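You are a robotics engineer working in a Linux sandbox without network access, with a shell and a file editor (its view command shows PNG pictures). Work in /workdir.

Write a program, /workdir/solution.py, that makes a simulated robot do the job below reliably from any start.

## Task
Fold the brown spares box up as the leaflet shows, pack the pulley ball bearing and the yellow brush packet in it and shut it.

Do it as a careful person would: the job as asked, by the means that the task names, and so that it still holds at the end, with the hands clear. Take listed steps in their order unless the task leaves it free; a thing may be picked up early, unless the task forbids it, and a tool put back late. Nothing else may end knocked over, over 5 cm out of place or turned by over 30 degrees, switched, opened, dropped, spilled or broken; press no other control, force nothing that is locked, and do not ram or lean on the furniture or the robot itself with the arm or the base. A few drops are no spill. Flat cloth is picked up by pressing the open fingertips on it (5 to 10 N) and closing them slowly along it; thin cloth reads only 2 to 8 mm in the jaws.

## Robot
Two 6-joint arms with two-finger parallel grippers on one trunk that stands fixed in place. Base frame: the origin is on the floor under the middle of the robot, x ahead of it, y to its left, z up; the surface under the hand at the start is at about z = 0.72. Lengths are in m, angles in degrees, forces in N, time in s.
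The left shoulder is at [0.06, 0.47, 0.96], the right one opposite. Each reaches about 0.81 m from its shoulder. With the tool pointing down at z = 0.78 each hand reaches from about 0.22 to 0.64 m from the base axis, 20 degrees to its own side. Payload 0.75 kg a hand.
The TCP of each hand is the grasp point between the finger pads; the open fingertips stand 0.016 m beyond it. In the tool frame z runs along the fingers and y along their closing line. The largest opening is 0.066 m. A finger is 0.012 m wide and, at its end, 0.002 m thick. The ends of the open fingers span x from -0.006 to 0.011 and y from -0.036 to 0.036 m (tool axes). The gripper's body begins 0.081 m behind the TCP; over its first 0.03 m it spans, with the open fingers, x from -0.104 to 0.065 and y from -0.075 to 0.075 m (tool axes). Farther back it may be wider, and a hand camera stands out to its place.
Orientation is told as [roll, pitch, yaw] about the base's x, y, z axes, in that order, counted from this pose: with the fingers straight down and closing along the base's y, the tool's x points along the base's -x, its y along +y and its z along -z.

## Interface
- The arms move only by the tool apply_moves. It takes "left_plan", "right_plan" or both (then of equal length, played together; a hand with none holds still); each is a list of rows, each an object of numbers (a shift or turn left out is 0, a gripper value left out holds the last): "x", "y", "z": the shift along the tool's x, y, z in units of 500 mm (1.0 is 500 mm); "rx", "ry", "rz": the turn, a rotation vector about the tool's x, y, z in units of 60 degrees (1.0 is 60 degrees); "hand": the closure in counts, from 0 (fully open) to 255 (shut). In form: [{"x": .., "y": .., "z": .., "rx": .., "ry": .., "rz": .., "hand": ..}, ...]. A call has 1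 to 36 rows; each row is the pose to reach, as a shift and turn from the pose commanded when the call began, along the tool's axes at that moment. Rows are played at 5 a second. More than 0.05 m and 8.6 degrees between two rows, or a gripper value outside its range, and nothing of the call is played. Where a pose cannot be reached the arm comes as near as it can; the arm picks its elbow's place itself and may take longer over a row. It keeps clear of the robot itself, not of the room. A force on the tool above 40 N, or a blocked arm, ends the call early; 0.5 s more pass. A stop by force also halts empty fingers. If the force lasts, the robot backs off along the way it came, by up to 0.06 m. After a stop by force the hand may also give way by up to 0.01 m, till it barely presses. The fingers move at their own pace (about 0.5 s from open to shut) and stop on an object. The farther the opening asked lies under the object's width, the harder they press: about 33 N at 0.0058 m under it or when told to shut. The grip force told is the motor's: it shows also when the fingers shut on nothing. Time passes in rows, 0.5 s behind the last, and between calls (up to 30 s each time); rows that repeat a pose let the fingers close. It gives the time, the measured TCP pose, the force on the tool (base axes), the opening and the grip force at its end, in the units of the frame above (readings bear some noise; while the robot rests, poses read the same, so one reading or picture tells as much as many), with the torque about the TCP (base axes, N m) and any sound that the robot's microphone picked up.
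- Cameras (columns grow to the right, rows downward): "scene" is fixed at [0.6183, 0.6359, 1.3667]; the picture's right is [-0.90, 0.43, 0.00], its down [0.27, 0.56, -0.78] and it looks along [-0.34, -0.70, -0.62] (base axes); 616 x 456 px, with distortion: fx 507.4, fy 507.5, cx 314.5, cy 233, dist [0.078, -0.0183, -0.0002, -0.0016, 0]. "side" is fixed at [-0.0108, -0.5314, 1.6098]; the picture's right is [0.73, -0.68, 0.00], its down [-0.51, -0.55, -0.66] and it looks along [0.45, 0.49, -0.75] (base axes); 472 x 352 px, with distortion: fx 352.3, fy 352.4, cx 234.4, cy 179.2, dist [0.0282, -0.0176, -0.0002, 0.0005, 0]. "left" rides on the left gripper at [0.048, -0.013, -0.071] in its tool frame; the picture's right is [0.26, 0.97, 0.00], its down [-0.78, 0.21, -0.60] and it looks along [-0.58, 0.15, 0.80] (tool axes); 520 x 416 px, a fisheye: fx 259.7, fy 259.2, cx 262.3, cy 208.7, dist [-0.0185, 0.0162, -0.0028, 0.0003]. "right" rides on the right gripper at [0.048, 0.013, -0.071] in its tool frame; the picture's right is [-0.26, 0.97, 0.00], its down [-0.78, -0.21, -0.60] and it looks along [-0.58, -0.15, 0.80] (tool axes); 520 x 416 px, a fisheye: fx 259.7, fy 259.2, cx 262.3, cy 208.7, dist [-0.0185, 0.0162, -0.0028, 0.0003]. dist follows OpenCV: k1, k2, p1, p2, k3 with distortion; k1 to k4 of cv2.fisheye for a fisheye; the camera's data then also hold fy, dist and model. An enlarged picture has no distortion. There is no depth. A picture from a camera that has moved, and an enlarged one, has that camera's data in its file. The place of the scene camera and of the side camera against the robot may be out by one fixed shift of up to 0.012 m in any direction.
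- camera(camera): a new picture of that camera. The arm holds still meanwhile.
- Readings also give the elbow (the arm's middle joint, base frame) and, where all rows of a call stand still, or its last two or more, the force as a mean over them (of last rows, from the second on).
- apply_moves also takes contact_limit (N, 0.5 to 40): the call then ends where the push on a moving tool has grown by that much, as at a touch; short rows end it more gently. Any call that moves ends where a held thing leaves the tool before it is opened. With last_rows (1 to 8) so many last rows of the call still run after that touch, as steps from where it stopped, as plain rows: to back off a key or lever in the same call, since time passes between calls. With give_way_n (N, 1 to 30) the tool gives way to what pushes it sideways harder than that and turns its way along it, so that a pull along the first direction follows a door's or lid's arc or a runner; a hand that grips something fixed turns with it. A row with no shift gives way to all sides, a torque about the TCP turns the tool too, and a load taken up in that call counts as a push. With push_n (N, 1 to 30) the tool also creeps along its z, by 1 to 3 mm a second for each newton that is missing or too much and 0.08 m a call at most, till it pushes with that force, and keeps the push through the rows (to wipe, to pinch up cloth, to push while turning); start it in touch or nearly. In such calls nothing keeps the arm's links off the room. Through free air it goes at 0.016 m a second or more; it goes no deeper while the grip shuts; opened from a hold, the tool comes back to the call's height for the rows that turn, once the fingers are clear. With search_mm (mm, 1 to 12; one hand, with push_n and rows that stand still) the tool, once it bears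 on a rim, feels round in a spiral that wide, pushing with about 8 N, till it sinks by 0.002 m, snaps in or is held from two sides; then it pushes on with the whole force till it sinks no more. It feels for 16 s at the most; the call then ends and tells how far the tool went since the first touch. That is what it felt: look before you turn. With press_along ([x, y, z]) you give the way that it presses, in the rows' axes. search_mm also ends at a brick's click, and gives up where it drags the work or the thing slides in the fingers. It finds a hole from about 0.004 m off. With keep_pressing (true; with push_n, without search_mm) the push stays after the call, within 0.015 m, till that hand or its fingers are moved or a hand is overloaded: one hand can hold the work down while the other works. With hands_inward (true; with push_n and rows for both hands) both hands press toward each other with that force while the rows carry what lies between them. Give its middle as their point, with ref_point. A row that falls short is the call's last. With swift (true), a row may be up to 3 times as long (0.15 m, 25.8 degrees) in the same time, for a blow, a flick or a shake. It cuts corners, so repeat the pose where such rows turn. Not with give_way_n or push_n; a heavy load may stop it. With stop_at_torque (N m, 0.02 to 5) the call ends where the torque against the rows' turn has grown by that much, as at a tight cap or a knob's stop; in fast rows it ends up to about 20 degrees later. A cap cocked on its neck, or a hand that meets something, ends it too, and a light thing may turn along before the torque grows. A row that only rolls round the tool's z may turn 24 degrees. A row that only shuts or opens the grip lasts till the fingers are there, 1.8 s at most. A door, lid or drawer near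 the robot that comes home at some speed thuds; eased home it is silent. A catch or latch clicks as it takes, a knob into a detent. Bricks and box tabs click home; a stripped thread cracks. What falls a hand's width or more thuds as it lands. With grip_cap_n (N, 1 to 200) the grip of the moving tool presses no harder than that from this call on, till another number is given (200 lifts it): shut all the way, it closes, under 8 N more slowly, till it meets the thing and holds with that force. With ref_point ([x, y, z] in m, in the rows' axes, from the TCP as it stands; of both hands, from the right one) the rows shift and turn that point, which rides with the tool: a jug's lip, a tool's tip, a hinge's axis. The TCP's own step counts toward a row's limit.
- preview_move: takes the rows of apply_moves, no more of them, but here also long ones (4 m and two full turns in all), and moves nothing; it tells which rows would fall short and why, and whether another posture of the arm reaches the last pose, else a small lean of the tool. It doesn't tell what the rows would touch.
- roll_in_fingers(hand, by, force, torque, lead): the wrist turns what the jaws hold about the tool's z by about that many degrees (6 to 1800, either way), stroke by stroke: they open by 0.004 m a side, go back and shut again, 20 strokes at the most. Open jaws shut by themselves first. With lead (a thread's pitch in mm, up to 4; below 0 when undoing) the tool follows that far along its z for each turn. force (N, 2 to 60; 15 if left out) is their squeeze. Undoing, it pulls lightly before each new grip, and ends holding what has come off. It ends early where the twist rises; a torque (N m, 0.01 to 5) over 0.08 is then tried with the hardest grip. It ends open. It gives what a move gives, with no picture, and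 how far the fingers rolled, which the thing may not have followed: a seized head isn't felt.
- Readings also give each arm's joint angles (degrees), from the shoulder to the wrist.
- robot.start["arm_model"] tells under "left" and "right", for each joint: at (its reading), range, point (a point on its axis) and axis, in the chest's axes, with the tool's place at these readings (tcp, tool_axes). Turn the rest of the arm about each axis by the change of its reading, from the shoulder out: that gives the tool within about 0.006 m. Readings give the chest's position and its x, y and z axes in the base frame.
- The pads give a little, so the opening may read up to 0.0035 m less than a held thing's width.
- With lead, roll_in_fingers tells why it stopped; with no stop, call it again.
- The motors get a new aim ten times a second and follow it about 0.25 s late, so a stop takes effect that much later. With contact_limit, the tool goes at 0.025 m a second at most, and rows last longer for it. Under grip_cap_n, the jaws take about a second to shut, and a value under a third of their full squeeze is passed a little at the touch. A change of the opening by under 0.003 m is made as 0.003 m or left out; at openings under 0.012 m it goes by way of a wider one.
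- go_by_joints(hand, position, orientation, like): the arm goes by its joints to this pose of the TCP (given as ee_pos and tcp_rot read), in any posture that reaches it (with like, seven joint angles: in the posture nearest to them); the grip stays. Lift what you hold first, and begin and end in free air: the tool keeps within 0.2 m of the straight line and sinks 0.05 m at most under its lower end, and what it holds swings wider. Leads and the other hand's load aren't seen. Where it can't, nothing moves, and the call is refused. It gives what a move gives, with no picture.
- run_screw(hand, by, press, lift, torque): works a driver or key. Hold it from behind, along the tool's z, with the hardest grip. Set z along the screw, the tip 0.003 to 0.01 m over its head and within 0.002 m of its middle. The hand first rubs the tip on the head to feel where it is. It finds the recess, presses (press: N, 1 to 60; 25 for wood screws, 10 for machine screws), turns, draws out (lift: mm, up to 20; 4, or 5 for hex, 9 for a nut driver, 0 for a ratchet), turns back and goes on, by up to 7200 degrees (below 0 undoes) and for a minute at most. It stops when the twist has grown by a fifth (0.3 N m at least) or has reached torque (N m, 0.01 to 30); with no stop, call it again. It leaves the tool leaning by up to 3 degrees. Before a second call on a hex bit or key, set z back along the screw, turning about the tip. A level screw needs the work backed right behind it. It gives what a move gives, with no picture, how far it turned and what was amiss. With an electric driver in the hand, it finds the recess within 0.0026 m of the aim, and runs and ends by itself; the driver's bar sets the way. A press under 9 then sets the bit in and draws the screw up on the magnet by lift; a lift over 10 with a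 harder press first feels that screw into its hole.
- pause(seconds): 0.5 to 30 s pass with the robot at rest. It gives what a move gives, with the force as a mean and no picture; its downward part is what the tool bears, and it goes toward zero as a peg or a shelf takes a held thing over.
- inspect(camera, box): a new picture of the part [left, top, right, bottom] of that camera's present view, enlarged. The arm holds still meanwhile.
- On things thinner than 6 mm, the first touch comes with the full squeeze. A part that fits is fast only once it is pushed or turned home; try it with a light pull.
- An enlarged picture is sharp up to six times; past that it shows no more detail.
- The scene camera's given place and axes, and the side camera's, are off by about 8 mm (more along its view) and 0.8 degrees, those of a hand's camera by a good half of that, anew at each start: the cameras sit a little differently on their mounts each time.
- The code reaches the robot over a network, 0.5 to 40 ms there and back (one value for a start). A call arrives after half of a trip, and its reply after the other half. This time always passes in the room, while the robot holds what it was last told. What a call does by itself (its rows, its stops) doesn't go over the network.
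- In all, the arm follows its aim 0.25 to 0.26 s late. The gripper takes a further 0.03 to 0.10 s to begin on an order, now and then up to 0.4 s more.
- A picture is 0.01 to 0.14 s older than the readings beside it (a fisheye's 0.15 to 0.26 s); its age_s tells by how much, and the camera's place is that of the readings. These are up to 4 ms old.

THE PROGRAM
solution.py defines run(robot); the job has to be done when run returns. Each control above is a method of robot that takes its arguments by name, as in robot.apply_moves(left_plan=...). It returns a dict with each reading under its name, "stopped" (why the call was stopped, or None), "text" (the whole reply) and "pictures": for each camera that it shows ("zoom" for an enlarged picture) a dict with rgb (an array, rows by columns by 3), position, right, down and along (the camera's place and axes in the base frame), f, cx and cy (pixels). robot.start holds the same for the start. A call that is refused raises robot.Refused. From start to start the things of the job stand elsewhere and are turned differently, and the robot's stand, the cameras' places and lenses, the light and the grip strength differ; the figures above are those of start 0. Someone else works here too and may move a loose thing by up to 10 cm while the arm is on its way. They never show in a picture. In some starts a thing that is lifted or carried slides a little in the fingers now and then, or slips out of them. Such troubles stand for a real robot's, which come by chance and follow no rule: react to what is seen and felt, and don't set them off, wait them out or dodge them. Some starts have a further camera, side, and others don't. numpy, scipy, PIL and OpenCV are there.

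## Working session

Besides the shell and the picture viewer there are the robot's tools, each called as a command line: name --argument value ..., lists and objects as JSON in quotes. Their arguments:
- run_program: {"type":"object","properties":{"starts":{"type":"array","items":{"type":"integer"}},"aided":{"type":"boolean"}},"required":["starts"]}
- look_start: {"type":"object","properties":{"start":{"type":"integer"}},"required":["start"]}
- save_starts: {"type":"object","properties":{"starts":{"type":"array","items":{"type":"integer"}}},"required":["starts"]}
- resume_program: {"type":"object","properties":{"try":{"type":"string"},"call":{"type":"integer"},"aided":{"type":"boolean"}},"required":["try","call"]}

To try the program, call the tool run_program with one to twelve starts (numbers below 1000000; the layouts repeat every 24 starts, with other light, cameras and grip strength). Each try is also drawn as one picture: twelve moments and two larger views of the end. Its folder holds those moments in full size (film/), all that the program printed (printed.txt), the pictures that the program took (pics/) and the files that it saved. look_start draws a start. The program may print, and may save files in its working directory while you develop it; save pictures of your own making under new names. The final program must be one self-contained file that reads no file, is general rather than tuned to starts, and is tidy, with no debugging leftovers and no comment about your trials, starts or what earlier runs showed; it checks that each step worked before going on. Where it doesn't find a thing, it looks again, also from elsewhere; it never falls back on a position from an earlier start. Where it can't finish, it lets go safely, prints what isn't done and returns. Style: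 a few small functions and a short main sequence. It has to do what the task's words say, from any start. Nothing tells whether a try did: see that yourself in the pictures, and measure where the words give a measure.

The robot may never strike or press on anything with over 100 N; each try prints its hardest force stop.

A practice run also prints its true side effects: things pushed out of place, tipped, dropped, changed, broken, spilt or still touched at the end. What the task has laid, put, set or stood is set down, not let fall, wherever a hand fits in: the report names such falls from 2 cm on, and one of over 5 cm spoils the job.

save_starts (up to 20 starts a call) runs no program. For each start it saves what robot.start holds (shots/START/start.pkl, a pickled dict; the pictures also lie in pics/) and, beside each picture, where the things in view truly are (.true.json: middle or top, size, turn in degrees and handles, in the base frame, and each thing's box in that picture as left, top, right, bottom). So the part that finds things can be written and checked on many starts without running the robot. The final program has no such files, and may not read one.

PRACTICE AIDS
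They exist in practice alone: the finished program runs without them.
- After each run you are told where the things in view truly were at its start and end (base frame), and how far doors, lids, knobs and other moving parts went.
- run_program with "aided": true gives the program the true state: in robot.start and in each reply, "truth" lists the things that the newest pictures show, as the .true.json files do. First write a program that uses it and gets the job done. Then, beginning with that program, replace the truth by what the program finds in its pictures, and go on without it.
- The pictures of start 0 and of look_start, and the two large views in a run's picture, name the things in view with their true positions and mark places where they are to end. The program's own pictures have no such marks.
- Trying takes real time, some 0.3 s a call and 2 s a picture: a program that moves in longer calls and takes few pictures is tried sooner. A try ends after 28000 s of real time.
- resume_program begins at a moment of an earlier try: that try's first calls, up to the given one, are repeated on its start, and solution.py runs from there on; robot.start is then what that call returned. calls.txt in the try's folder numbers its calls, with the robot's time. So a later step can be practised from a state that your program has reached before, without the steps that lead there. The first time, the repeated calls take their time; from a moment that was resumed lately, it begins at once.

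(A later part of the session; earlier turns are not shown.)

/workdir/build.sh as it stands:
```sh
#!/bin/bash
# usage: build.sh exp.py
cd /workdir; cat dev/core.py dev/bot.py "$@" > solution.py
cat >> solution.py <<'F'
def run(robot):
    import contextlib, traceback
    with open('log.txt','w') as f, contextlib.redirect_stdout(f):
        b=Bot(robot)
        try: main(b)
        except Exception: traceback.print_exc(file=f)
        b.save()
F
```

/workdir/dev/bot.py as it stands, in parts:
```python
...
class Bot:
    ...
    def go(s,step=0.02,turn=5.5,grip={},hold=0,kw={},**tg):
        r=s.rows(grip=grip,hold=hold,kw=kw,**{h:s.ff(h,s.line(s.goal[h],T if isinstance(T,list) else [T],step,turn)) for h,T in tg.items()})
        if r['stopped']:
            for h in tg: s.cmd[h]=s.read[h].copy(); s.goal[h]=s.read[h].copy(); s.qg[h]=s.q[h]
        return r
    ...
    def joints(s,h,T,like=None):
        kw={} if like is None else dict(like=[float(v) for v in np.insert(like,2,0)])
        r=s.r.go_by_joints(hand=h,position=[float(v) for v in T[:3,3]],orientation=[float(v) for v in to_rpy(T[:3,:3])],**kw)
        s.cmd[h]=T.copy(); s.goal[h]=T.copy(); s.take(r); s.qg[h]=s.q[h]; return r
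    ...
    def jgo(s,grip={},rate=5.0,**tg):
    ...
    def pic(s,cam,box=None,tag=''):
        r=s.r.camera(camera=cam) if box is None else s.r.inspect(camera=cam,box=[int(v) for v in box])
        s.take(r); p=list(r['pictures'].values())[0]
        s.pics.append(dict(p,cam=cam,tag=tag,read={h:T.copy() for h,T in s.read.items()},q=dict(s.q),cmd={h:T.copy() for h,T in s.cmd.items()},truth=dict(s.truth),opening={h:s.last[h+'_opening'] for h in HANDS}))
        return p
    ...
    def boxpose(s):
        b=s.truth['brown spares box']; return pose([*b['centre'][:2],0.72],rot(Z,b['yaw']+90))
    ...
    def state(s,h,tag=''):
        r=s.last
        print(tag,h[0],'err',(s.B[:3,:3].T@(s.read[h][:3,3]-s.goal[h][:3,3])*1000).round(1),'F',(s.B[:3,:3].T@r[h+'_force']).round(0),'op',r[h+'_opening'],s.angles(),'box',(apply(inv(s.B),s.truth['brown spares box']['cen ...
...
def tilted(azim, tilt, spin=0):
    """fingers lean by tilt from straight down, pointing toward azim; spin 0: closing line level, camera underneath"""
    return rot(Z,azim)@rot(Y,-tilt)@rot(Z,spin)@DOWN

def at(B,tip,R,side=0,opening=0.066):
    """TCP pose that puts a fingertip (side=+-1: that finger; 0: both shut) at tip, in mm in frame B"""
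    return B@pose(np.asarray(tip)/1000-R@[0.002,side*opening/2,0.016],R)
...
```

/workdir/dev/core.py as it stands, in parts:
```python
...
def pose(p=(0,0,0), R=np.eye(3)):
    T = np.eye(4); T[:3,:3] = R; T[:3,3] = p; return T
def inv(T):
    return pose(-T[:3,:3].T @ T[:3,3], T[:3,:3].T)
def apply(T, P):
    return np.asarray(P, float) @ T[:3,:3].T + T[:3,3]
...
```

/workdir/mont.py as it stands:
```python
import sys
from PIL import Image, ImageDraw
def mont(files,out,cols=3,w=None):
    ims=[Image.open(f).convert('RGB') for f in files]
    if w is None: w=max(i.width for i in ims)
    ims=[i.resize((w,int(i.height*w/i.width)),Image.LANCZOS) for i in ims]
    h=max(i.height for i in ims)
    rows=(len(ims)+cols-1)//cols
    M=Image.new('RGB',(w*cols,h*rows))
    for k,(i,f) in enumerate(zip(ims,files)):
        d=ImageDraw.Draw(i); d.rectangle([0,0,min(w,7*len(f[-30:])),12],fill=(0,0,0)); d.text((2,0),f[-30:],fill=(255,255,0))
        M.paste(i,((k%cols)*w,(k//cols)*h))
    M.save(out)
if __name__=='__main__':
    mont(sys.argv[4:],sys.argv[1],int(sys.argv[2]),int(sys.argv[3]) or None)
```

run_program --starts '[19]' --aided true

```text
start 19: the program ran to its end; ended at 92 s after 70 calls; force stops 1, the hardest at 40 N; side effects: spares box lid is still touched; picture: runs/008_start19/film.png
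truly, at the start (base frame, m): brown spares box middle [0.399, -0.02, 0.721], turned -9.0 degrees; pulley ball bearing middle [0.325, 0.304, 0.731], turned 34.0 degrees; brown spares box inside top [0.399, -0.018, 0.723], turned -9.0 degrees; yellow brush packet middle [0.377, -0.205, 0.731], turned -129.0 degrees; brown spares box inner wall middle [0.378, -0.144, 0.721], turned to 0.0 degrees (shut 90.0, open 0.0); brown spares box wall top middle [0.382, -0.122, 0.721], turned to -0.0 degrees (shut 90.0, open 0.0); brown spares box left front ear middle [0.286, -0.084, 0.721], turned to -0.0 degrees (shut 90.0, open 0.0); brown spares box front wall middle [0.386, -0.1, 0.721], turned to -0.0 degrees (shut 90.0, open 0.0); brown spares box left lid wing middle [0.335, 0.153, 0.721], turned to 0.0 degrees (shut 90.0, open 0.0); brown spares box left back ear middle [0.313, 0.076, 0.721], turned to 0.0 degrees (shut 90.0, open 0.0); brown spares box left side middle [0.299, -0.003, 0.721], turned to 0.0 degrees (shut 90.0, open 0.0); brown spares box lid middle [0.425, 0.136, 0.721], turned to -0.0 degrees (shut 90.0, open 0.0); brown spares box right front ear middle [0.485, -0.117, 0.721], turned to -0.0 degrees (shut 90.0, open 0.0); brown spares box back wall middle [0.412, 0.061, 0.721], turned to -0.0 degrees (shut 90.0, open 0.0); brown spares box lid flap middle [0.436, 0.206, 0.721], turned to 0.0 degrees (shut 90.0, open 0.0); brown spares box right side middle [0.499, -0.036, 0.721], turned to 0.0 degrees (shut 90.0, open 0.0)
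truly, at the end (base frame, m): brown spares box middle [0.399, -0.02, 0.722], turned -9.0 degrees; pulley ball bearing middle [0.325, 0.304, 0.731], turned 34.0 degrees; brown spares box inside top [0.399, -0.018, 0.723], turned -9.0 degrees; yellow brush packet middle [0.377, -0.205, 0.731], turned -129.0 degrees; brown spares box lid middle [0.425, 0.135, 0.721], turned to 0.0 degrees (shut 90.0, open 0.0); brown spares box lid flap middle [0.436, 0.206, 0.721], turned to 0.0 degrees (shut 90.0, open 0.0); brown spares box back wall middle [0.412, 0.06, 0.721], turned to -0.0 degrees (shut 90.0, open 0.0); brown spares box left lid wing middle [0.335, 0.153, 0.722], turned to 0.0 degrees (shut 90.0, open 0.0); brown spares box right lid wing middle [0.515, 0.123, 0.722], turned to 0.0 degrees (shut 90.0, open 0.0); brown spares box left back ear middle [0.313, 0.076, 0.722], turned to 0.0 degrees (shut 90.0, open 0.0); brown spares box right back ear middle [0.512, 0.043, 0.722], turned to -0.0 degrees (shut 90.0, open 0.0); brown spares box left side middle [0.299, -0.003, 0.722], turned to -0.0 degrees (shut 90.0, open 0.0); brown spares box right side middle [0.499, -0.036, 0.722], turned to -0.0 degrees (shut 90.0, open 0.0); brown spares box front wall middle [0.386, -0.1, 0.721], turned to 0.0 degrees (shut 90.0, open 0.0); brown spares box left front ear middle [0.286, -0.084, 0.721], turned to 0.0 degrees (shut 90.0, open 0.0); brown spares box wall top middle [0.382, -0.122, 0.721], turned to -0.0 degrees (shut 90.0, open 0.0)
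truly, parts that move: brown spares box inner wall turns from 90 (shut) to 0 (open) degrees: 0 at the start, 0 to 0 on the way, 0 at the end; brown spares box wall top turns from 90 (shut) to 0 (open) degrees: -0 at the start, -0 to -0 on the way, -0 at the end; brown spares box left front ear turns from 90 (shut) to 0 (open) degrees: -0 at the start, -0 to -0 on the way, 0 at the end; brown spares box front wall turns from 90 (shut) to 0 (open) degrees: -0 at the start, -0 to -0 on the way, 0 at the end; brown spares box left lid wing turns from 90 (shut) to 0 (open) degrees: 0 at the start, 0 to 0 on the way, 0 at the end; brown spares box left back ear turns from 90 (shut) to 0 (open) degrees: 0 at the start, 0 to 0 on the way, 0 at the end; brown spares box left side turns from 90 (shut) to 0 (open) degrees: 0 at the start, 0 to 0 on the way, -0 at the end; brown spares box lid turns from 90 (shut) to 0 (open) degrees: -0 at the start, -0 to -0 on the way, 0 at the end
```

```bash
cd /workdir; d=$(ls -d runs/*|tail -1); cat $d/log.txt | head -80; python mont.py /tmp/m.png 4 460 $(ls $d/pics/*left.png | sed -n '2,9p')
```

```text
jgo right [ 52.  60.  59.  58.  26. -75.]
 r err [ 7.5 -3.9 19.9] F [-7.  3. 12.] op 0.0  box [1. 0. 1.] 0
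===== 45 0.066
jgo left [  15.   36.  106. -119.  -54.  -39.]
5 l err [ 0.2 -0.6 -0.3] F [2. 7. 6.] op 0.0661  box [1. 0. 2.] 0
-4 l err [ 0.5 -0.8  3. ] F [ 4. 12. 14.] op 0.0651  box [1. 0. 2.] 0
248 l err [12.2 -2.1  1.9] F [11. 15. 18.] op 0.0651  box [1. 0. 2.] 0
243 l err [17.2 -3.   2. ] F [13. 18. 21.] op 0.0651  box [1. 0. 2.] 0
238 l err [21.7 -3.6  2. ] F [16. 18. 22.] op 0.0651  box [1. 0. 2.] 0
STOP stopped in row 2 (left hand): the force on the tool passed its limit at 40 N (the readings are from after the stop); the commanded pose is now the measured one
232 l err [0. 0. 0.] F [-1.  3.  3.] op 0.0655  box [1. 0. 2.] 0
(232, 3) l err [-0.4 -5.7  5.6] F [ 0. -2. -7.] op 0.0661  box [1. 0. 2.] 0
(232, 7) l err [-0.9 -6.4  5.3] F [-2. -9. -9.] op 0.0661  box [1. 0. 2.] 0
(234, 11) l err [-0.4 -2.9  3.9] F [ -2. -10.  -9.] op 0.0661  box [1. 0. 2.] 0
 l err [-0.4 -2.9  3.9] F [ -2. -10.  -9.] op 0.0661  box [1. 0. 2.] 0
 l err [-0.3 -2.9  5.3] F [ -2. -10.  -8.] op 0.0661  box [1. 0. 2.] 0
===== 20 0.066
jgo left [  26.   32.  101. -152.  -44.   -3.]
5 l err [-0.3 -5.6  7.2] F [3. 8. 4.] op 0.0661  box [1. 0. 2.] 0
-4 l err [-0.3 -5.5  7. ] F [3. 8. 4.] op 0.0661  box [1. 0. 2.] 0
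248 l err [-0.4 -4.9  6.3] F [2. 8. 4.] op 0.0661  box [1. 0. 2.] 0
243 l err [ 0.1 -4.8  6. ] F [3. 7. 4.] op 0.0661  box [-0.  0.  2.] 0
238 l err [-0.8 -4.9  6.2] F [4. 9. 4.] op 0.0661  box [-0.  0.  2.] 0
232 l err [-0.2 -4.5  6.1] F [5. 9. 5.] op 0.0661  box [-0.  0.  2.] 0
(232, 3) l err [-0.5 -3.9  4.5] F [-2. -4. -8.] op 0.0661  box [-0.  0.  2.] 0
(232, 7) l err [-1.2 -5.2  5.5] F [ -4. -10.  -8.] op 0.0661  box [-0.  0.  2.] 0
(234, 11) l err [-0.5 -3.1  3.7] F [-3. -9. -8.] op 0.0661  box [-0.  0.  2.] 0
 l err [-0.5 -3.1  3.7] F [-3. -9. -8.] op 0.0661  box [-0.  0.  2.] 0
 l err [-0.5 -4.5  5.7] F [ -3. -10.  -7.] op 0.0661  box [-0.  0.  2.] 0
===== 58 0.066
jgo left [   9.   40.  105. -109.  -64.  -51.]
5 l err [ 0.3 -4.1  6.1] F [1. 8. 5.] op 0.0661  box [-0.  0.  2.] 0
-4 l err [-0.4 -4.8  6.7] F [1. 7. 6.] op 0.0661  box [-0.  0.  2.] 0
248 l err [ 0.  -6.4  6.3] F [ 1.  1. -2.] op 0.0661  box [-0.  0.  2.] 0
243 l err [ 0.1 -6.7  6.2] F [ 1. -1. -1.] op 0.0661  box [-0.  0.  2.] 0
238 l err [-0.8 -5.5  6.9] F [1. 6. 3.] op 0.0661  box [-0.  0.  2.] 0
232 l err [-0.2 -5.9  6.9] F [1. 7. 5.] op 0.0661  box [-0.  0.  2.] 0
(232, 3) l err [ 0.4 -3.3  4.2] F [ -2. -10. -10.] op 0.0661  box [-0.  0.  2.] 0
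(232, 7) l err [-0.5 -0.9  3.1] F [-1. -4. -8.] op 0.0661  box [-0.  0.  2.] 0
(234, 11) l err [-1.  -2.7  5.1] F [ -0. -10.  -9.] op 0.0661  box [-0.  0.  2.] 0
 l err [-1.  -2.7  5.1] F [ -0. -10.  -9.] op 0.0661  box [-0.  0.  2.] 0
 l err [-0.4 -3.6  5.4] F [-1. -9. -9.] op 0.0661  box [-0.  0.  2.] 0
===== 45 0.0
jgo left [  11.   39.  105. -119.  -54.  -44.]
5 l err [ 0.7 -5.2  5.8] F [1. 7. 5.] op 0.0  box [-0.  0.  2.] 0
-4 l err [ 0.5 -5.7  6.1] F [-0.  8.  6.] op 0.0  box [-0.  0.  2.] 0
248 l err [-1.2 -6.8  5.8] F [ 1.  0. -0.] op 0.0  box [-0.  0.  2.] 0
243 l err [ 0.3 -7.1  5.9] F [0. 3. 2.] op 0.0  box [-0.  0.  2.] 0
238 l err [-0.6 -6.2  6.2] F [2. 7. 5.] op 0.0  box [-0.  0.  2.] 0
232 l err [-1.1 -5.5  5.5] F [2. 8. 6.] op 0.0  box [-0.  0.  2.] 0
(232, 3) l err [-1.2 -3.4  4.6] F [-2. -9. -9.] op 0.0  box [-0.  0.  2.] 0
(232, 7) l err [-1.  -3.6  4.5] F [ -2.  -9. -10.] op 0.0  box [-0.  0.  2.] 0
(234, 11) l err [-1.  -3.2  4.7] F [ -2.  -9. -10.] op 0.0  box [-0.  0.  2.] 0
 l err [-1.  -3.2  4.7] F [ -2.  -9. -10.] op 0.0  box [-0.  0.  2.] 0
 l err [ 0.6 -4.5  4.5] F [-0. -8. -8.] op 0.0  box [-0.  0.  2.] 0
===== 0 0.066
jgo left [  35.   36.   93.   -0.   50. -154.]
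5 l err [-1.6 -5.4  7.3] F [4. 8. 4.] op 0.0658  box [-0.  0.  2.] 0
-4 l err [-2.1 -6.2  7.6] F [3. 7. 4.] op 0.0658  box [-0.  0.  2.] 0
248 l err [-1.9 -5.1  6.7] F [4. 9. 4.] op 0.0658  box [-0.  0.  2.] 0
243 l err [-1.6 -5.4  7.2] F [ 5. 10.  3.] op 0.0658  box [-0.  0.  2.] 0
238 l err [-1.4 -6.   7.4] F [ 5. 10.  3.] op 0.0658  box [-0.  0.  2.] 0
232 l err [ 2.2 -7.5  7.4] F [7. 9. 4.] op 0.0658  box [-0.  0.  2.] 0
(232, 3) l err [ 0.6 -6.4  4.7] F [-3. -7. -7.] op 0.0658  box [-0.  0.  2.] 0
(232, 7) l err [-1.5 -6.4  5.6] F [ -6. -10.  -7.] op 0.0658  box [-0.  0.  2.] 0
(234, 11) l err [-0.8 -3.2  3.3] F [-5. -9. -8.] op 0.0658  box [-0.  0.  2.] 0
 l err [-0.8 -3.2  3.3] F [-5. -9. -8.] op 0.0658  box [-0.  0.  2.] 0
 l err [ 1.1 -2.7  2.1] F [-1. -1. -7.] op 0.0658  box [-0.  0.  2.] 0
```

View /tmp/m.png

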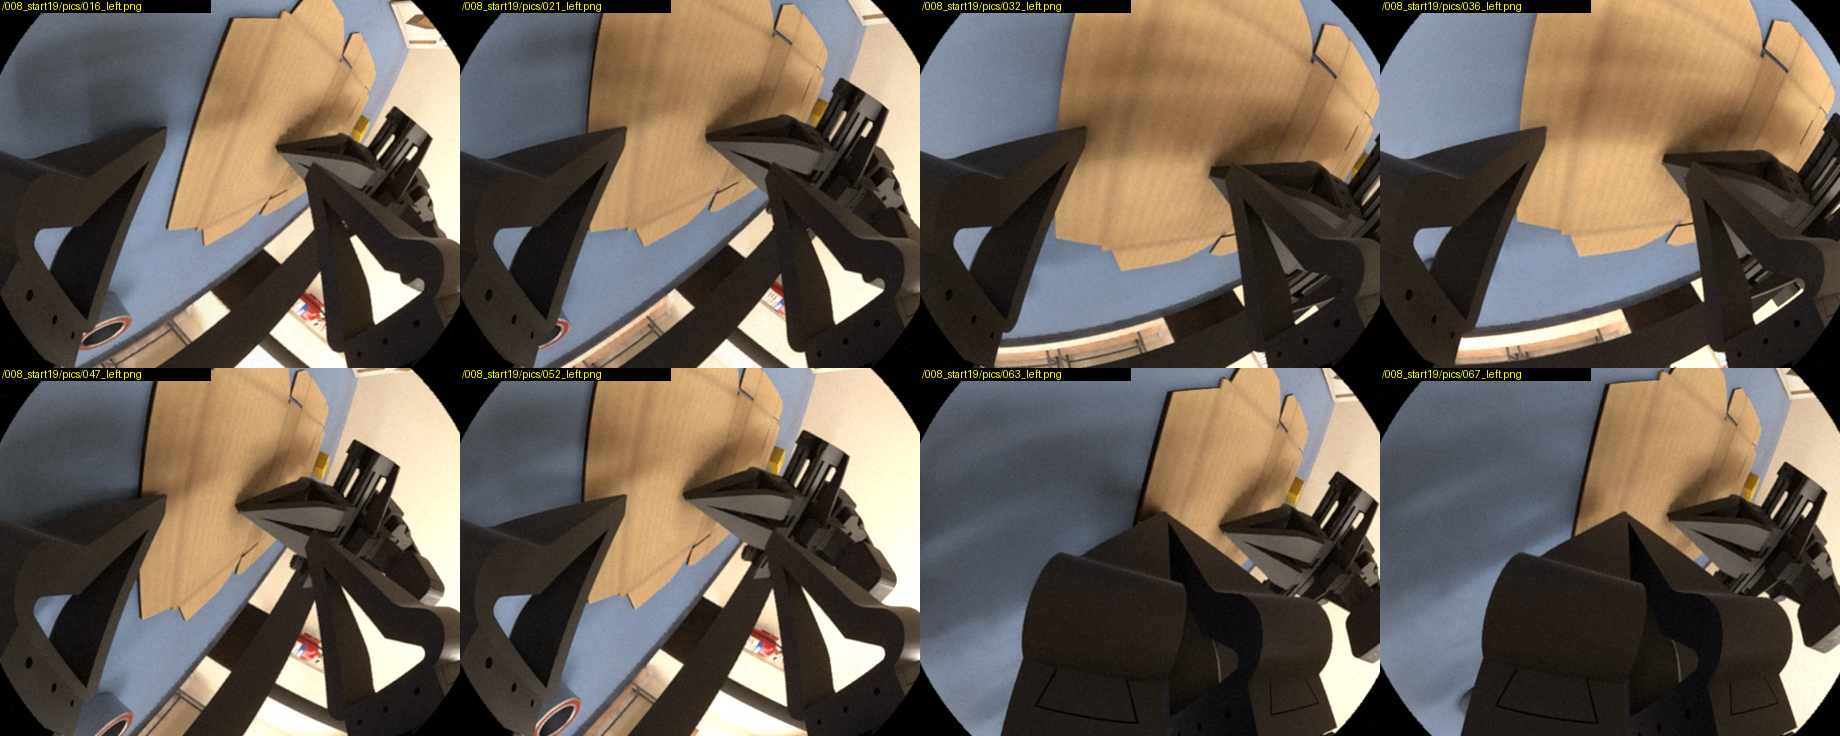

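```bash
cd /workdir; cat > dev/e3.py <<'E'
def main(b):
    B=b.B=b.boxpose()
    b.joints('left',pose([0.40,0.25,0.95],tilted(0,0)))
    b.joints('right',pose([0.38,-0.15,0.95],tilted(0,0)))
    Rh=tilted(0,50,0)
    b.jgo(right=at(B,[150,0,50],Rh),grip={'right':0})
    b.go(right=at(B,[150,0,-3],Rh),step=0.008); b.state('right')
    for tilt,op in((45,0.066),(20,0.066),(58,0.066),(45,0.0),(0,0.066)):
        print('=====',tilt,op)
        Rw=tilted(180,tilt,-90)     # tool y along push direction
        side=(1 if (Rw@Y)@[1,0,-1]>0 else -1)
        f=lambda u,z: at(B,[u,0,z],Rw,side,op)
        b.jgo(left=f(254,40),grip={'left':op})
        b.joints('left',b.cmd['left'],b.qg['left']); b.goal['left']=f(254,40)
        b.go(left=f(254,-5),step=0.006); b.state('left')
        for u,z in ((240,-3),(236,0),(234,3),(234,7)):
            b.go(left=f(u,z),step=0.003); b.state('left',(u,z))
        b.pic('left'); b.state('left')
        b.go(left=f(234,12),step=0.003)
        b.pic('left'); b.state('left')
        b.go(left=[f(262,11),f(262,40)])
E
./build.sh dev/e3.py
```

```text
(no output)
```

run_program --starts '[19]' --aided true

```text
start 19: the program ran to its end; ended at 82 s after 60 calls; force stops 0; side effects: spares box lid is still touched; picture: runs/009_start19/film.png
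truly, at the start (base frame, m): brown spares box middle [0.399, -0.02, 0.721], turned -9.0 degrees; pulley ball bearing middle [0.325, 0.304, 0.731], turned 34.0 degrees; brown spares box inside top [0.399, -0.018, 0.723], turned -9.0 degrees; yellow brush packet middle [0.377, -0.205, 0.731], turned -129.0 degrees; brown spares box inner wall middle [0.378, -0.144, 0.721], turned to 0.0 degrees (shut 90.0, open 0.0); brown spares box wall top middle [0.382, -0.122, 0.721], turned to -0.0 degrees (shut 90.0, open 0.0); brown spares box left front ear middle [0.286, -0.084, 0.721], turned to -0.0 degrees (shut 90.0, open 0.0); brown spares box front wall middle [0.386, -0.1, 0.721], turned to -0.0 degrees (shut 90.0, open 0.0); brown spares box left lid wing middle [0.335, 0.153, 0.721], turned to 0.0 degrees (shut 90.0, open 0.0); brown spares box left back ear middle [0.313, 0.076, 0.721], turned to 0.0 degrees (shut 90.0, open 0.0); brown spares box left side middle [0.299, -0.003, 0.721], turned to 0.0 degrees (shut 90.0, open 0.0); brown spares box lid middle [0.425, 0.136, 0.721], turned to -0.0 degrees (shut 90.0, open 0.0); brown spares box right front ear middle [0.485, -0.117, 0.721], turned to -0.0 degrees (shut 90.0, open 0.0); brown spares box back wall middle [0.412, 0.061, 0.721], turned to -0.0 degrees (shut 90.0, open 0.0); brown spares box lid flap middle [0.436, 0.206, 0.721], turned to 0.0 degrees (shut 90.0, open 0.0); brown spares box right side middle [0.499, -0.036, 0.721], turned to 0.0 degrees (shut 90.0, open 0.0)
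truly, at the end (base frame, m): brown spares box middle [0.4, -0.028, 0.722], turned -10.0 degrees; pulley ball bearing middle [0.325, 0.304, 0.731], turned 34.0 degrees; brown spares box inside top [0.4, -0.027, 0.723], turned -10.0 degrees; yellow brush packet middle [0.377, -0.205, 0.731], turned -129.0 degrees; brown spares box lid middle [0.428, 0.126, 0.721], turned to 0.0 degrees (shut 90.0, open 0.0); brown spares box lid flap middle [0.441, 0.197, 0.722], turned to 0.4 degrees (shut 90.0, open 0.0); brown spares box left lid wing middle [0.339, 0.145, 0.722], turned to 0.1 degrees (shut 90.0, open 0.0); brown spares box back wall middle [0.414, 0.051, 0.721], turned to -0.0 degrees (shut 90.0, open 0.0); brown spares box right lid wing middle [0.518, 0.112, 0.722], turned to 0.1 degrees (shut 90.0, open 0.0); brown spares box left back ear middle [0.315, 0.069, 0.722], turned to 0.0 degrees (shut 90.0, open 0.0); brown spares box right back ear middle [0.513, 0.032, 0.722], turned to 0.0 degrees (shut 90.0, open 0.0); brown spares box left side middle [0.3, -0.01, 0.721], turned to 0.0 degrees (shut 90.0, open 0.0); brown spares box right side middle [0.499, -0.047, 0.722], turned to -0.0 degrees (shut 90.0, open 0.0); brown spares box front wall middle [0.385, -0.108, 0.722], turned to 0.0 degrees (shut 90.0, open 0.0); brown spares box left front ear middle [0.285, -0.091, 0.722], turned to 0.0 degrees (shut 90.0, open 0.0); brown spares box wall top middle [0.381, -0.131, 0.722], turned to -0.0 degrees (shut 90.0, open 0.0)
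truly, parts that move: brown spares box inner wall turns from 90 (shut) to 0 (open) degrees: 0 at the start, 0 to 0 on the way, 0 at the end; brown spares box wall top turns from 90 (shut) to 0 (open) degrees: -0 at the start, -0 to -0 on the way, -0 at the end; brown spares box left front ear turns from 90 (shut) to 0 (open) degrees: -0 at the start, -0 to -0 on the way, 0 at the end; brown spares box front wall turns from 90 (shut) to 0 (open) degrees: -0 at the start, -0 to -0 on the way, 0 at the end; brown spares box left lid wing turns from 90 (shut) to 0 (open) degrees: 0 at the start, 0 to 0.1 on the way, 0.1 at the end; brown spares box left back ear turns from 90 (shut) to 0 (open) degrees: 0 at the start, 0 to 0 on the way, 0 at the end; brown spares box left side turns from 90 (shut) to 0 (open) degrees: 0 at the start, 0 to 0 on the way, 0 at the end; brown spares box lid turns from 90 (shut) to 0 (open) degrees: -0 at the start, -0 to -0 on the way, 0 at the end
```

```bash
cd /workdir; d=$(ls -d runs/*|tail -1); cat $d/log.txt | head -80; python mont.py /tmp/m.png 4 460 $(ls $d/pics/*left.png | sed -n '2,9p')
```

```text
jgo right [ 52.  60.  59.  58.  26. -75.]
 r err [ 6.9 -4.5 18. ] F [-8.  4. 11.] op 0.0  box [1. 0. 1.] 0
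===== 45 0.066
jgo left [  16.   36.  105. -118.  -53.  -39.]
 l err [ 0.4 -0.8  4. ] F [ 5.  9. 13.] op 0.0651  box [1. 0. 2.] 0
(240, -3) l err [11.9 -5.1  2.5] F [ 3.  4. -2.] op 0.0658  box [1. 0. 1.] 0
(236, 0) l err [ 6.4 -4.7 -0.4] F [ 3. -1. -6.] op 0.0661  box [-1. -0.  2.] 0
(234, 3) l err [ 8.3 -4.9 -3.1] F [ 3. -2. -8.] op 0.0661  box [-1. -0.  2.] 0
(234, 7) l err [ 0.3 -0.3 -1.8] F [ -2.  -9. -10.] op 0.0661  box [-1. -0.  2.] 0
 l err [ 0.3 -0.3 -1.8] F [ -2.  -9. -10.] op 0.0661  box [-1. -0.  2.] 0
 l err [ 0.6  1.4 -2.4] F [-2. -8. -8.] op 0.0661  box [-1. -0.  2.] 0
===== 20 0.066
jgo left [  27.   33.  101. -152.  -44.   -2.]
 l err [-0.2  0.2  4.9] F [ 8. 18. 18.] op 0.0658  box [-1. -0.  2.] 0
(240, -3) l err [13.2 -1.3  2.8] F [12. 20. 18.] op 0.0661  box [-1. -0.  2.] 0
(236, 0) l err [-0.6 -1.5  3.5] F [ 0.  2. -4.] op 0.0661  box [-3.  1.  2.] -1
(234, 3) l err [-0.4 -1.   1. ] F [ 1.  2. -6.] op 0.0661  box [-3.  1.  2.] -1
(234, 7) l err [-0.5 -1.8 -0.8] F [-1. -6. -8.] op 0.0661  box [-3.  1.  2.] -1
 l err [-0.5 -1.8 -0.8] F [-1. -6. -8.] op 0.0661  box [-3.  1.  2.] -1
 l err [-0.5 -1.2 -1.1] F [-3. -7. -8.] op 0.0661  box [-3.  1.  2.] -1
===== 58 0.066
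jgo left [  11.   40.  105. -108.  -63.  -51.]
 l err [1.8 0.1 3.5] F [ 3. 13. 16.] op 0.0648  box [-3.  1.  2.] -1
(240, -3) l err [-0.4 -2.   2.4] F [ 0.  1. -2.] op 0.0658  box [-3.  1.  2.] -1
(236, 0) l err [ 3.6 -3.3 -0.7] F [ 1. -2. -6.] op 0.0661  box [-3.  1.  2.] -1
(234, 3) l err [ 5.6 -1.3 -3. ] F [  2. -10. -10.] op 0.0661  box [-3.  1.  2.] -1
(234, 7) l err [ 1.4  2.3 -3.8] F [-1. -5. -8.] op 0.0661 lfp=1 box [-3.  1.  2.] -1
 l err [ 1.4  2.3 -3.8] F [-1. -5. -8.] op 0.0661 lfp=1 box [-3.  1.  2.] -1
 l err [ 0.9  1.3 -2.4] F [ -0.  -9. -10.] op 0.0661 lfp=1 box [-3.  1.  2.] -1
===== 45 0.0
jgo left [  12.   39.  105. -118.  -53.  -43.]
 l err [ 0.5 -0.9  3.3] F [ 2. 13. 14.] op 0.0 lfp=1 box [-3.  1.  2.] -1
(240, -3) l err [ 3.1 -4.6  1.4] F [ 0. -6. -7.] op 0.0 lfp=1 box [-3.  1.  2.] -1
(236, 0) l err [ 4.7 -5.4 -0.2] F [ 2. -9. -2.] op 0.0 lfp=1 box [-3.  1.  2.] -1
(234, 3) l err [ 5.1 -4.3 -1.3] F [ -1. -10.  -9.] op 0.0 lfp=0 box [-3.  1.  2.] 0
(234, 7) l err [ 0.3  0.9 -2.3] F [-0. -9. -9.] op 0.0  box [-3.  1.  2.] 0
 l err [ 0.3  0.9 -2.3] F [-0. -9. -9.] op 0.0  box [-3.  1.  2.] 0
 l err [-0.2  0.9 -1.6] F [-1. -9. -9.] op 0.0  box [-3.  1.  2.] 0
===== 0 0.066
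jgo left [  36.   37.   92.   -0.   51. -153.]
 l err [-0.3 -0.6  6.6] F [ 8. 14. 18.] op 0.0655  box [-4.  0.  1.] -1
(240, -3) l err [ 9.1 -4.4  4.9] F [11. 14. 12.] op 0.0648  box [-8. -2.  2.] -1
(236, 0) l err [-1.5 -1.3  3.8] F [1. 2. 2.] op 0.0658  box [-8. -2.  2.] -1
(234, 3) l err [ 0.1 -1.3  1.7] F [-0. -0. -6.] op 0.0658  box [-8. -2.  2.] -1
(234, 7) l err [-0.6 -0.6 -0.8] F [-3. -6. -7.] op 0.0658  box [-8. -2.  2.] -1
 l err [-0.6 -0.6 -0.8] F [-3. -6. -7.] op 0.0658  box [-8. -2.  2.] -1
 l err [-1.5 -1.4  0.2] F [ -5. -11.  -8.] op 0.0658  box [-8. -2.  2.] -1
```

View /tmp/m.png

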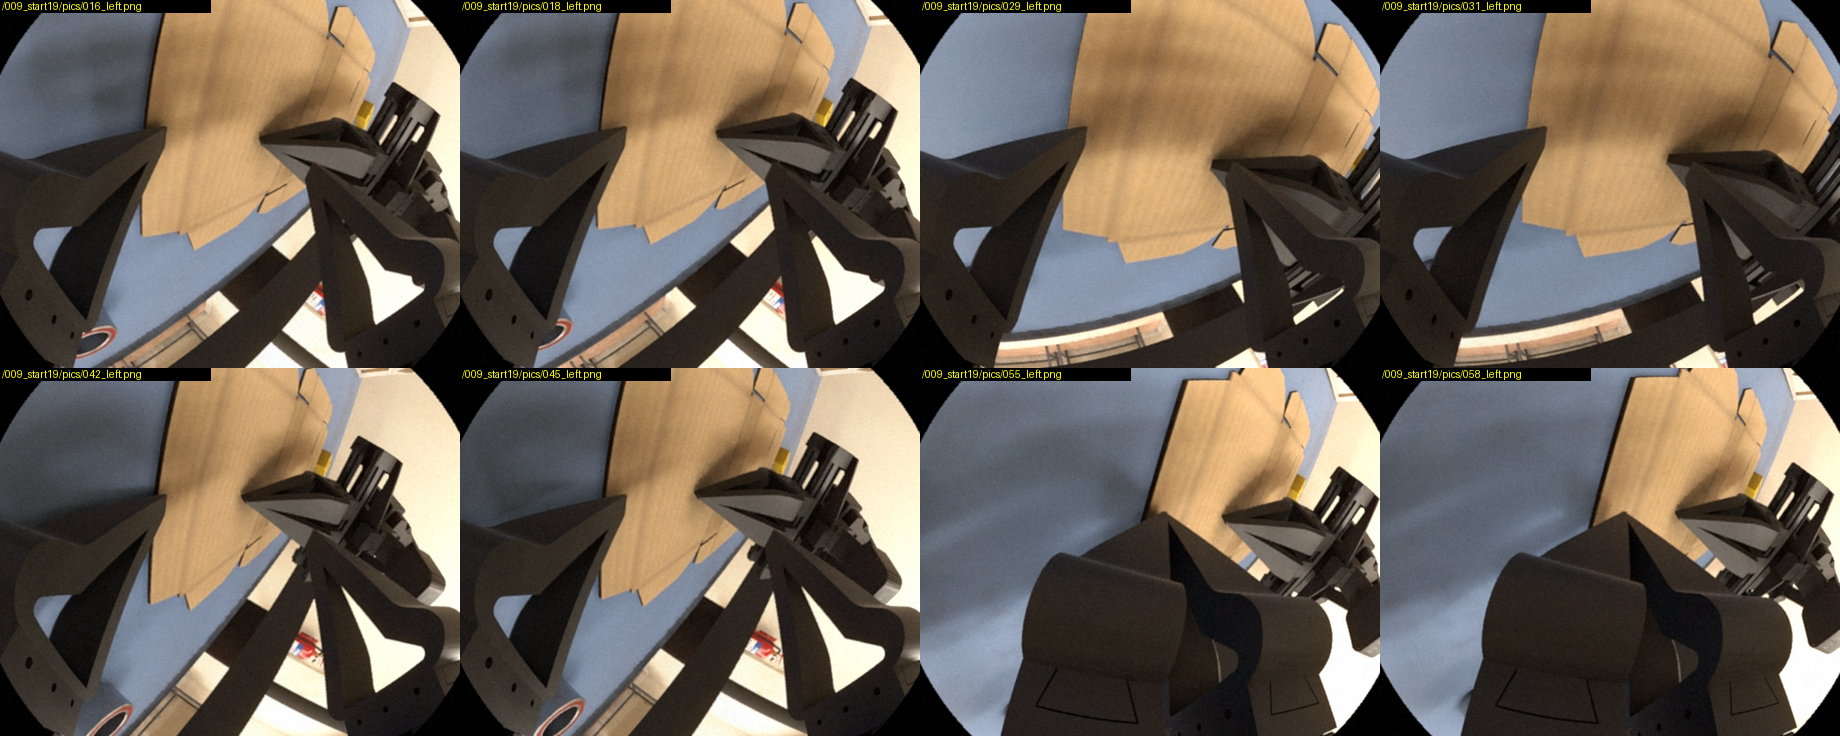

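```bash
cd /workdir; cat > dev/e3.py <<'E'
def main(b):
    B=b.B=b.boxpose()
    b.joints('left',pose([0.40,0.2,0.95],tilted(0,0)))
    b.joints('right',pose([0.30,-0.1,0.95],tilted(0,0)))
    Rh=tilted(-90,10,0)
    b.jgo(left=at(B,[0,20,50],Rh),grip={'left':0})
    b.go(left=at(B,[0,20,-12],Rh),step=0.008); b.state('left')
    for tilt,op in((55,0.066),(10,0.066),(48,0.0)):
        print('=====',tilt,op)
        Rw=tilted(90,tilt,-90)     # tool y along push direction
        side=(1 if (Rw@Y)@[0,-1,-1]>0 else -1)
        dv=apply(inv(B),b.truth['brown spares box']['centre'])[1]*1000
        f=lambda v,z: at(B,[0,dv-v,z],Rw,side,op)
        b.jgo(right=f(130,30),grip={'right':op})
        b.joints('right',b.cmd['right'],b.qg['right']); b.goal['right']=f(130,30)
        b.go(right=f(130,-4),step=0.006); b.state('right')
        for v,z in ((122,-3),(114,-3),(106,-3),(106,-1),(106,1),(106,3),(106,5),(106,8),(106,12),(106,16)):
            b.go(right=f(v,z),step=0.002); b.state('right',(v,z))
            if z in(1,8): b.pic('right',[130,110,390,310])
        b.go(right=[f(135,16),f(135,40)])
E
./build.sh dev/e3.py
```

```text
(no output)
```

run_program --starts '[2]' --aided true

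```text
start 2: the program ran to its end; ended at 64 s after 52 calls; force stops 2, the hardest at 40 N; side effects: none; picture: runs/010_start2/film.png
truly, at the start (base frame, m): brown spares box middle [0.382, 0.117, 0.721], turned -118.0 degrees; pulley ball bearing middle [0.453, 0.305, 0.731], turned 26.0 degrees; brown spares box inside top [0.384, 0.116, 0.723], turned -118.0 degrees; yellow brush packet middle [0.482, -0.14, 0.731], turned 180.0 degrees; brown spares box right side middle [0.335, 0.027, 0.721], turned to 0.0 degrees (shut 90.0, open 0.0); brown spares box right front ear middle [0.262, 0.066, 0.721], turned to -0.0 degrees (shut 90.0, open 0.0); brown spares box right back ear middle [0.406, -0.01, 0.721], turned to 0.0 degrees (shut 90.0, open 0.0); brown spares box left front ear middle [0.357, 0.244, 0.721], turned to -0.0 degrees (shut 90.0, open 0.0); brown spares box left side middle [0.43, 0.206, 0.721], turned to 0.0 degrees (shut 90.0, open 0.0); brown spares box right lid wing middle [0.481, -0.039, 0.721], turned to 0.0 degrees (shut 90.0, open 0.0); brown spares box front wall middle [0.31, 0.155, 0.721], turned to -0.0 degrees (shut 90.0, open 0.0); brown spares box wall top middle [0.29, 0.165, 0.721], turned to -0.0 degrees (shut 90.0, open 0.0); brown spares box back wall middle [0.454, 0.078, 0.721], turned to -0.0 degrees (shut 90.0, open 0.0); brown spares box inner wall middle [0.27, 0.176, 0.721], turned to 0.0 degrees (shut 90.0, open 0.0); brown spares box left back ear middle [0.501, 0.168, 0.721], turned to 0.0 degrees (shut 90.0, open 0.0); brown spares box lid middle [0.521, 0.043, 0.721], turned to -0.0 degrees (shut 90.0, open 0.0)
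truly, at the end (base frame, m): brown spares box middle [0.423, 0.155, 0.722], turned -120.0 degrees; pulley ball bearing middle [0.454, 0.307, 0.731], turned 26.0 degrees; brown spares box inside top [0.424, 0.154, 0.723], turned -120.0 degrees; yellow brush packet middle [0.482, -0.14, 0.731], turned 180.0 degrees; brown spares box right side middle [0.372, 0.068, 0.722], turned to -0.0 degrees (shut 90.0, open 0.0); brown spares box front wall middle [0.353, 0.196, 0.722], turned to 0.1 degrees (shut 90.0, open 0.0); brown spares box back wall middle [0.493, 0.114, 0.722], turned to -0.0 degrees (shut 90.0, open 0.0); brown spares box wall top middle [0.333, 0.208, 0.722], turned to -0.0 degrees (shut 90.0, open 0.0); brown spares box left side middle [0.474, 0.242, 0.722], turned to 0.1 degrees (shut 90.0, open 0.0); brown spares box right front ear middle [0.301, 0.11, 0.722], turned to 0.1 degrees (shut 90.0, open 0.0); brown spares box right back ear middle [0.441, 0.028, 0.722], turned to 0.3 degrees (shut 90.0, open 0.0); brown spares box inner wall middle [0.314, 0.219, 0.722], turned to -0.0 degrees (shut 90.0, open 0.0); brown spares box left front ear middle [0.403, 0.284, 0.722], turned to 0.1 degrees (shut 90.0, open 0.0); brown spares box left back ear middle [0.543, 0.201, 0.722], turned to 0.1 degrees (shut 90.0, open 0.0); brown spares box lid middle [0.559, 0.076, 0.722], turned to 0.0 degrees (shut 90.0, open 0.0); brown spares box right lid wing middle [0.515, -0.004, 0.722], turned to 0.0 degrees (shut 90.0, open 0.0)
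truly, parts that move: brown spares box right side turns from 90 (shut) to 0 (open) degrees: 0 at the start, 0 to 0.1 on the way, -0 at the end; brown spares box right front ear turns from 90 (shut) to 0 (open) degrees: -0 at the start, -0 to 0.1 on the way, 0.1 at the end; brown spares box right back ear turns from 90 (shut) to 0 (open) degrees: 0 at the start, 0 to 0.3 on the way, 0.3 at the end; brown spares box left front ear turns from 90 (shut) to 0 (open) degrees: -0 at the start, -0 to 0.1 on the way, 0.1 at the end; brown spares box left side turns from 90 (shut) to 0 (open) degrees: 0 at the start, 0 to 0.1 on the way, 0.1 at the end; brown spares box right lid wing turns from 90 (shut) to 0 (open) degrees: 0 at the start, 0 to 0 on the way, 0 at the end; brown spares box front wall turns from 90 (shut) to 0 (open) degrees: -0 at the start, -0 to 0.1 on the way, 0.1 at the end; brown spares box wall top turns from 90 (shut) to 0 (open) degrees: -0 at the start, -0 to -0 on the way, -0 at the end
```

```bash
cd /workdir; d=$(ls -d runs/*|tail -1); cat $d/log.txt | head -80; python mont.py /tmp/m.png 3 520 $(ls $d/pics/*zoom.png)
```

```text
jgo left [ 41.  36.  92.  13.  51. -85.]
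 l err [ 4.6 -1.6 15.2] F [-18.   5.  27.] op 0.0  box [ 6. -3.  1.] 0
===== 55 0.066
jgo right [ 60.  38. 113.  -3. -25.  92.]
 r err [-0.8  0.4  7.9] F [  0. -23.  24.] op 0.0644  box [ 7. -3.  1.] 0
STOP stopped in row 4 (right hand): the force on the tool passed its limit at 40 N (the readings are from after the stop); the commanded pose is now the measured one
(122, -3) r err [0. 0. 0.] F [0. 1. 2.] op 0.0651  box [ 7. -3.  1.] 0
(114, -3) r err [-0.9  3.4 10.3] F [ -1. -12.   9.] op 0.0655  box [ 8. -2.  1.] 0
(106, -3) r err [-0.3  3.9 10.4] F [  0. -11.   8.] op 0.0655  box [ 9. -1.  1.] 0
(106, -1) r err [-0.2  3.5  8.7] F [ 1.  8. -8.] op 0.0658  box [ 9. -1.  1.] 0
(106, 1) r err [-0.   1.5  6.5] F [ 0. 12. -8.] op 0.0658  box [ 9. -1.  1.] 0
(106, 3) r err [-0.2  0.9  4.7] F [  1.  10. -11.] op 0.0661  box [ 9. -1.  1.] 0
(106, 5) r err [-0.2  0.7  4. ] F [ -0.   7. -10.] op 0.0661  box [ 9. -1.  1.] 0
(106, 8) r err [-0.1  0.8  4.9] F [  1.   8. -10.] op 0.0661  box [ 9. -1.  1.] 0
(106, 12) r err [-0.1  1.1  4.9] F [ -0.   8. -10.] op 0.0661  box [ 9. -1.  1.] 0
(106, 16) r err [-0.1  0.7  5.4] F [  1.  10. -10.] op 0.0661  box [ 9. -1.  1.] 0
===== 10 0.066
jgo right [61. 50. 68.  0. 52. 89.]
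STOP stopped in row 5 (right hand): the force on the tool passed its limit at 40 N (the readings are from after the stop) (hand on the other arm); the commanded pose is now the measured one
 r err [0. 0. 0.] F [-1.  1. -7.] op 0.0661  box [13. 22.  2.] 0
(122, -3) r err [10.8 10.9 26.9] F [  2. -22.   4.] op 0.0661  box [14. 25.  1.] -1
(114, -3) r err [12.6  9.2 26.9] F [  1. -26.   5.] op 0.0661  box [15. 31.  1.] -1
(106, -3) r err [14.6  8.5 27. ] F [  1. -30.   5.] op 0.0661  box [16. 38.  1.] -1
(106, -1) r err [14.8  8.7 25.1] F [  2. -11.  -4.] op 0.0661  box [16. 38.  1.] -1
(106, 1) r err [14.8  8.2 23.3] F [ 2. -3. -5.] op 0.0661  box [16. 38.  1.] -1
(106, 3) r err [14.7  7.9 21.3] F [ 3.  1. -6.] op 0.0661  box [16. 38.  1.] -1
(106, 5) r err [14.7  7.7 19.3] F [ 3. 15. -7.] op 0.0661  box [16. 38.  1.] -1
(106, 8) r err [14.5  5.5 16.6] F [ 2. 19. -8.] op 0.0661  box [16. 37.  1.] -1
(106, 12) r err [13.7  2.9 13. ] F [  3.  19. -10.] op 0.0661  box [16. 37.  1.] -1
(106, 16) r err [13.4  1.1  9.7] F [  3.   6. -10.] op 0.0661  box [16. 37.  1.] -1
===== 48 0.0
jgo right [ 61.  42. 103.  -5. -14.  94.]
 r err [0.2 3.4 7.6] F [ -0. -24.  20.] op 0.0  box [16. 37.  1.] -1
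(122, -3) r err [0.5 1.8 6.4] F [ -0. -21.  17.] op 0.0  box [17. 37.  2.] -1
(114, -3) r err [0.9 2.5 6.6] F [ -1. -13.  10.] op 0.0  box [16. 46.  1.] -2
(106, -3) r err [1.  1.8 6.5] F [ -0. -22.  17.] op 0.0  box [18. 53.  2.] -2
(106, -1) r err [1.1 1.8 4.6] F [ 1. -3.  0.] op 0.0  box [18. 53.  2.] -2
(106, 1) r err [1.  1.3 2.7] F [ 1. 12. -5.] op 0.0  box [18. 53.  2.] -2
(106, 3) r err [0.8 0.8 0.8] F [ 0. 11. -7.] op 0.0  box [18. 53.  2.] -2
(106, 5) r err [ 0.8  0.3 -1.2] F [ 1.  8. -8.] op 0.0  box [18. 53.  2.] -2
(106, 8) r err [ 0.8 -2.  -4.1] F [ -0.  10. -10.] op 0.0  box [18. 53.  2.] -2
(106, 12) r err [-0.2 -2.3 -5.2] F [ -1.  11. -11.] op 0.0  box [18. 53.  2.] -2
(106, 16) r err [-0.1 -2.  -5.6] F [  1.   9. -10.] op 0.0  box [18. 53.  2.] -2
```

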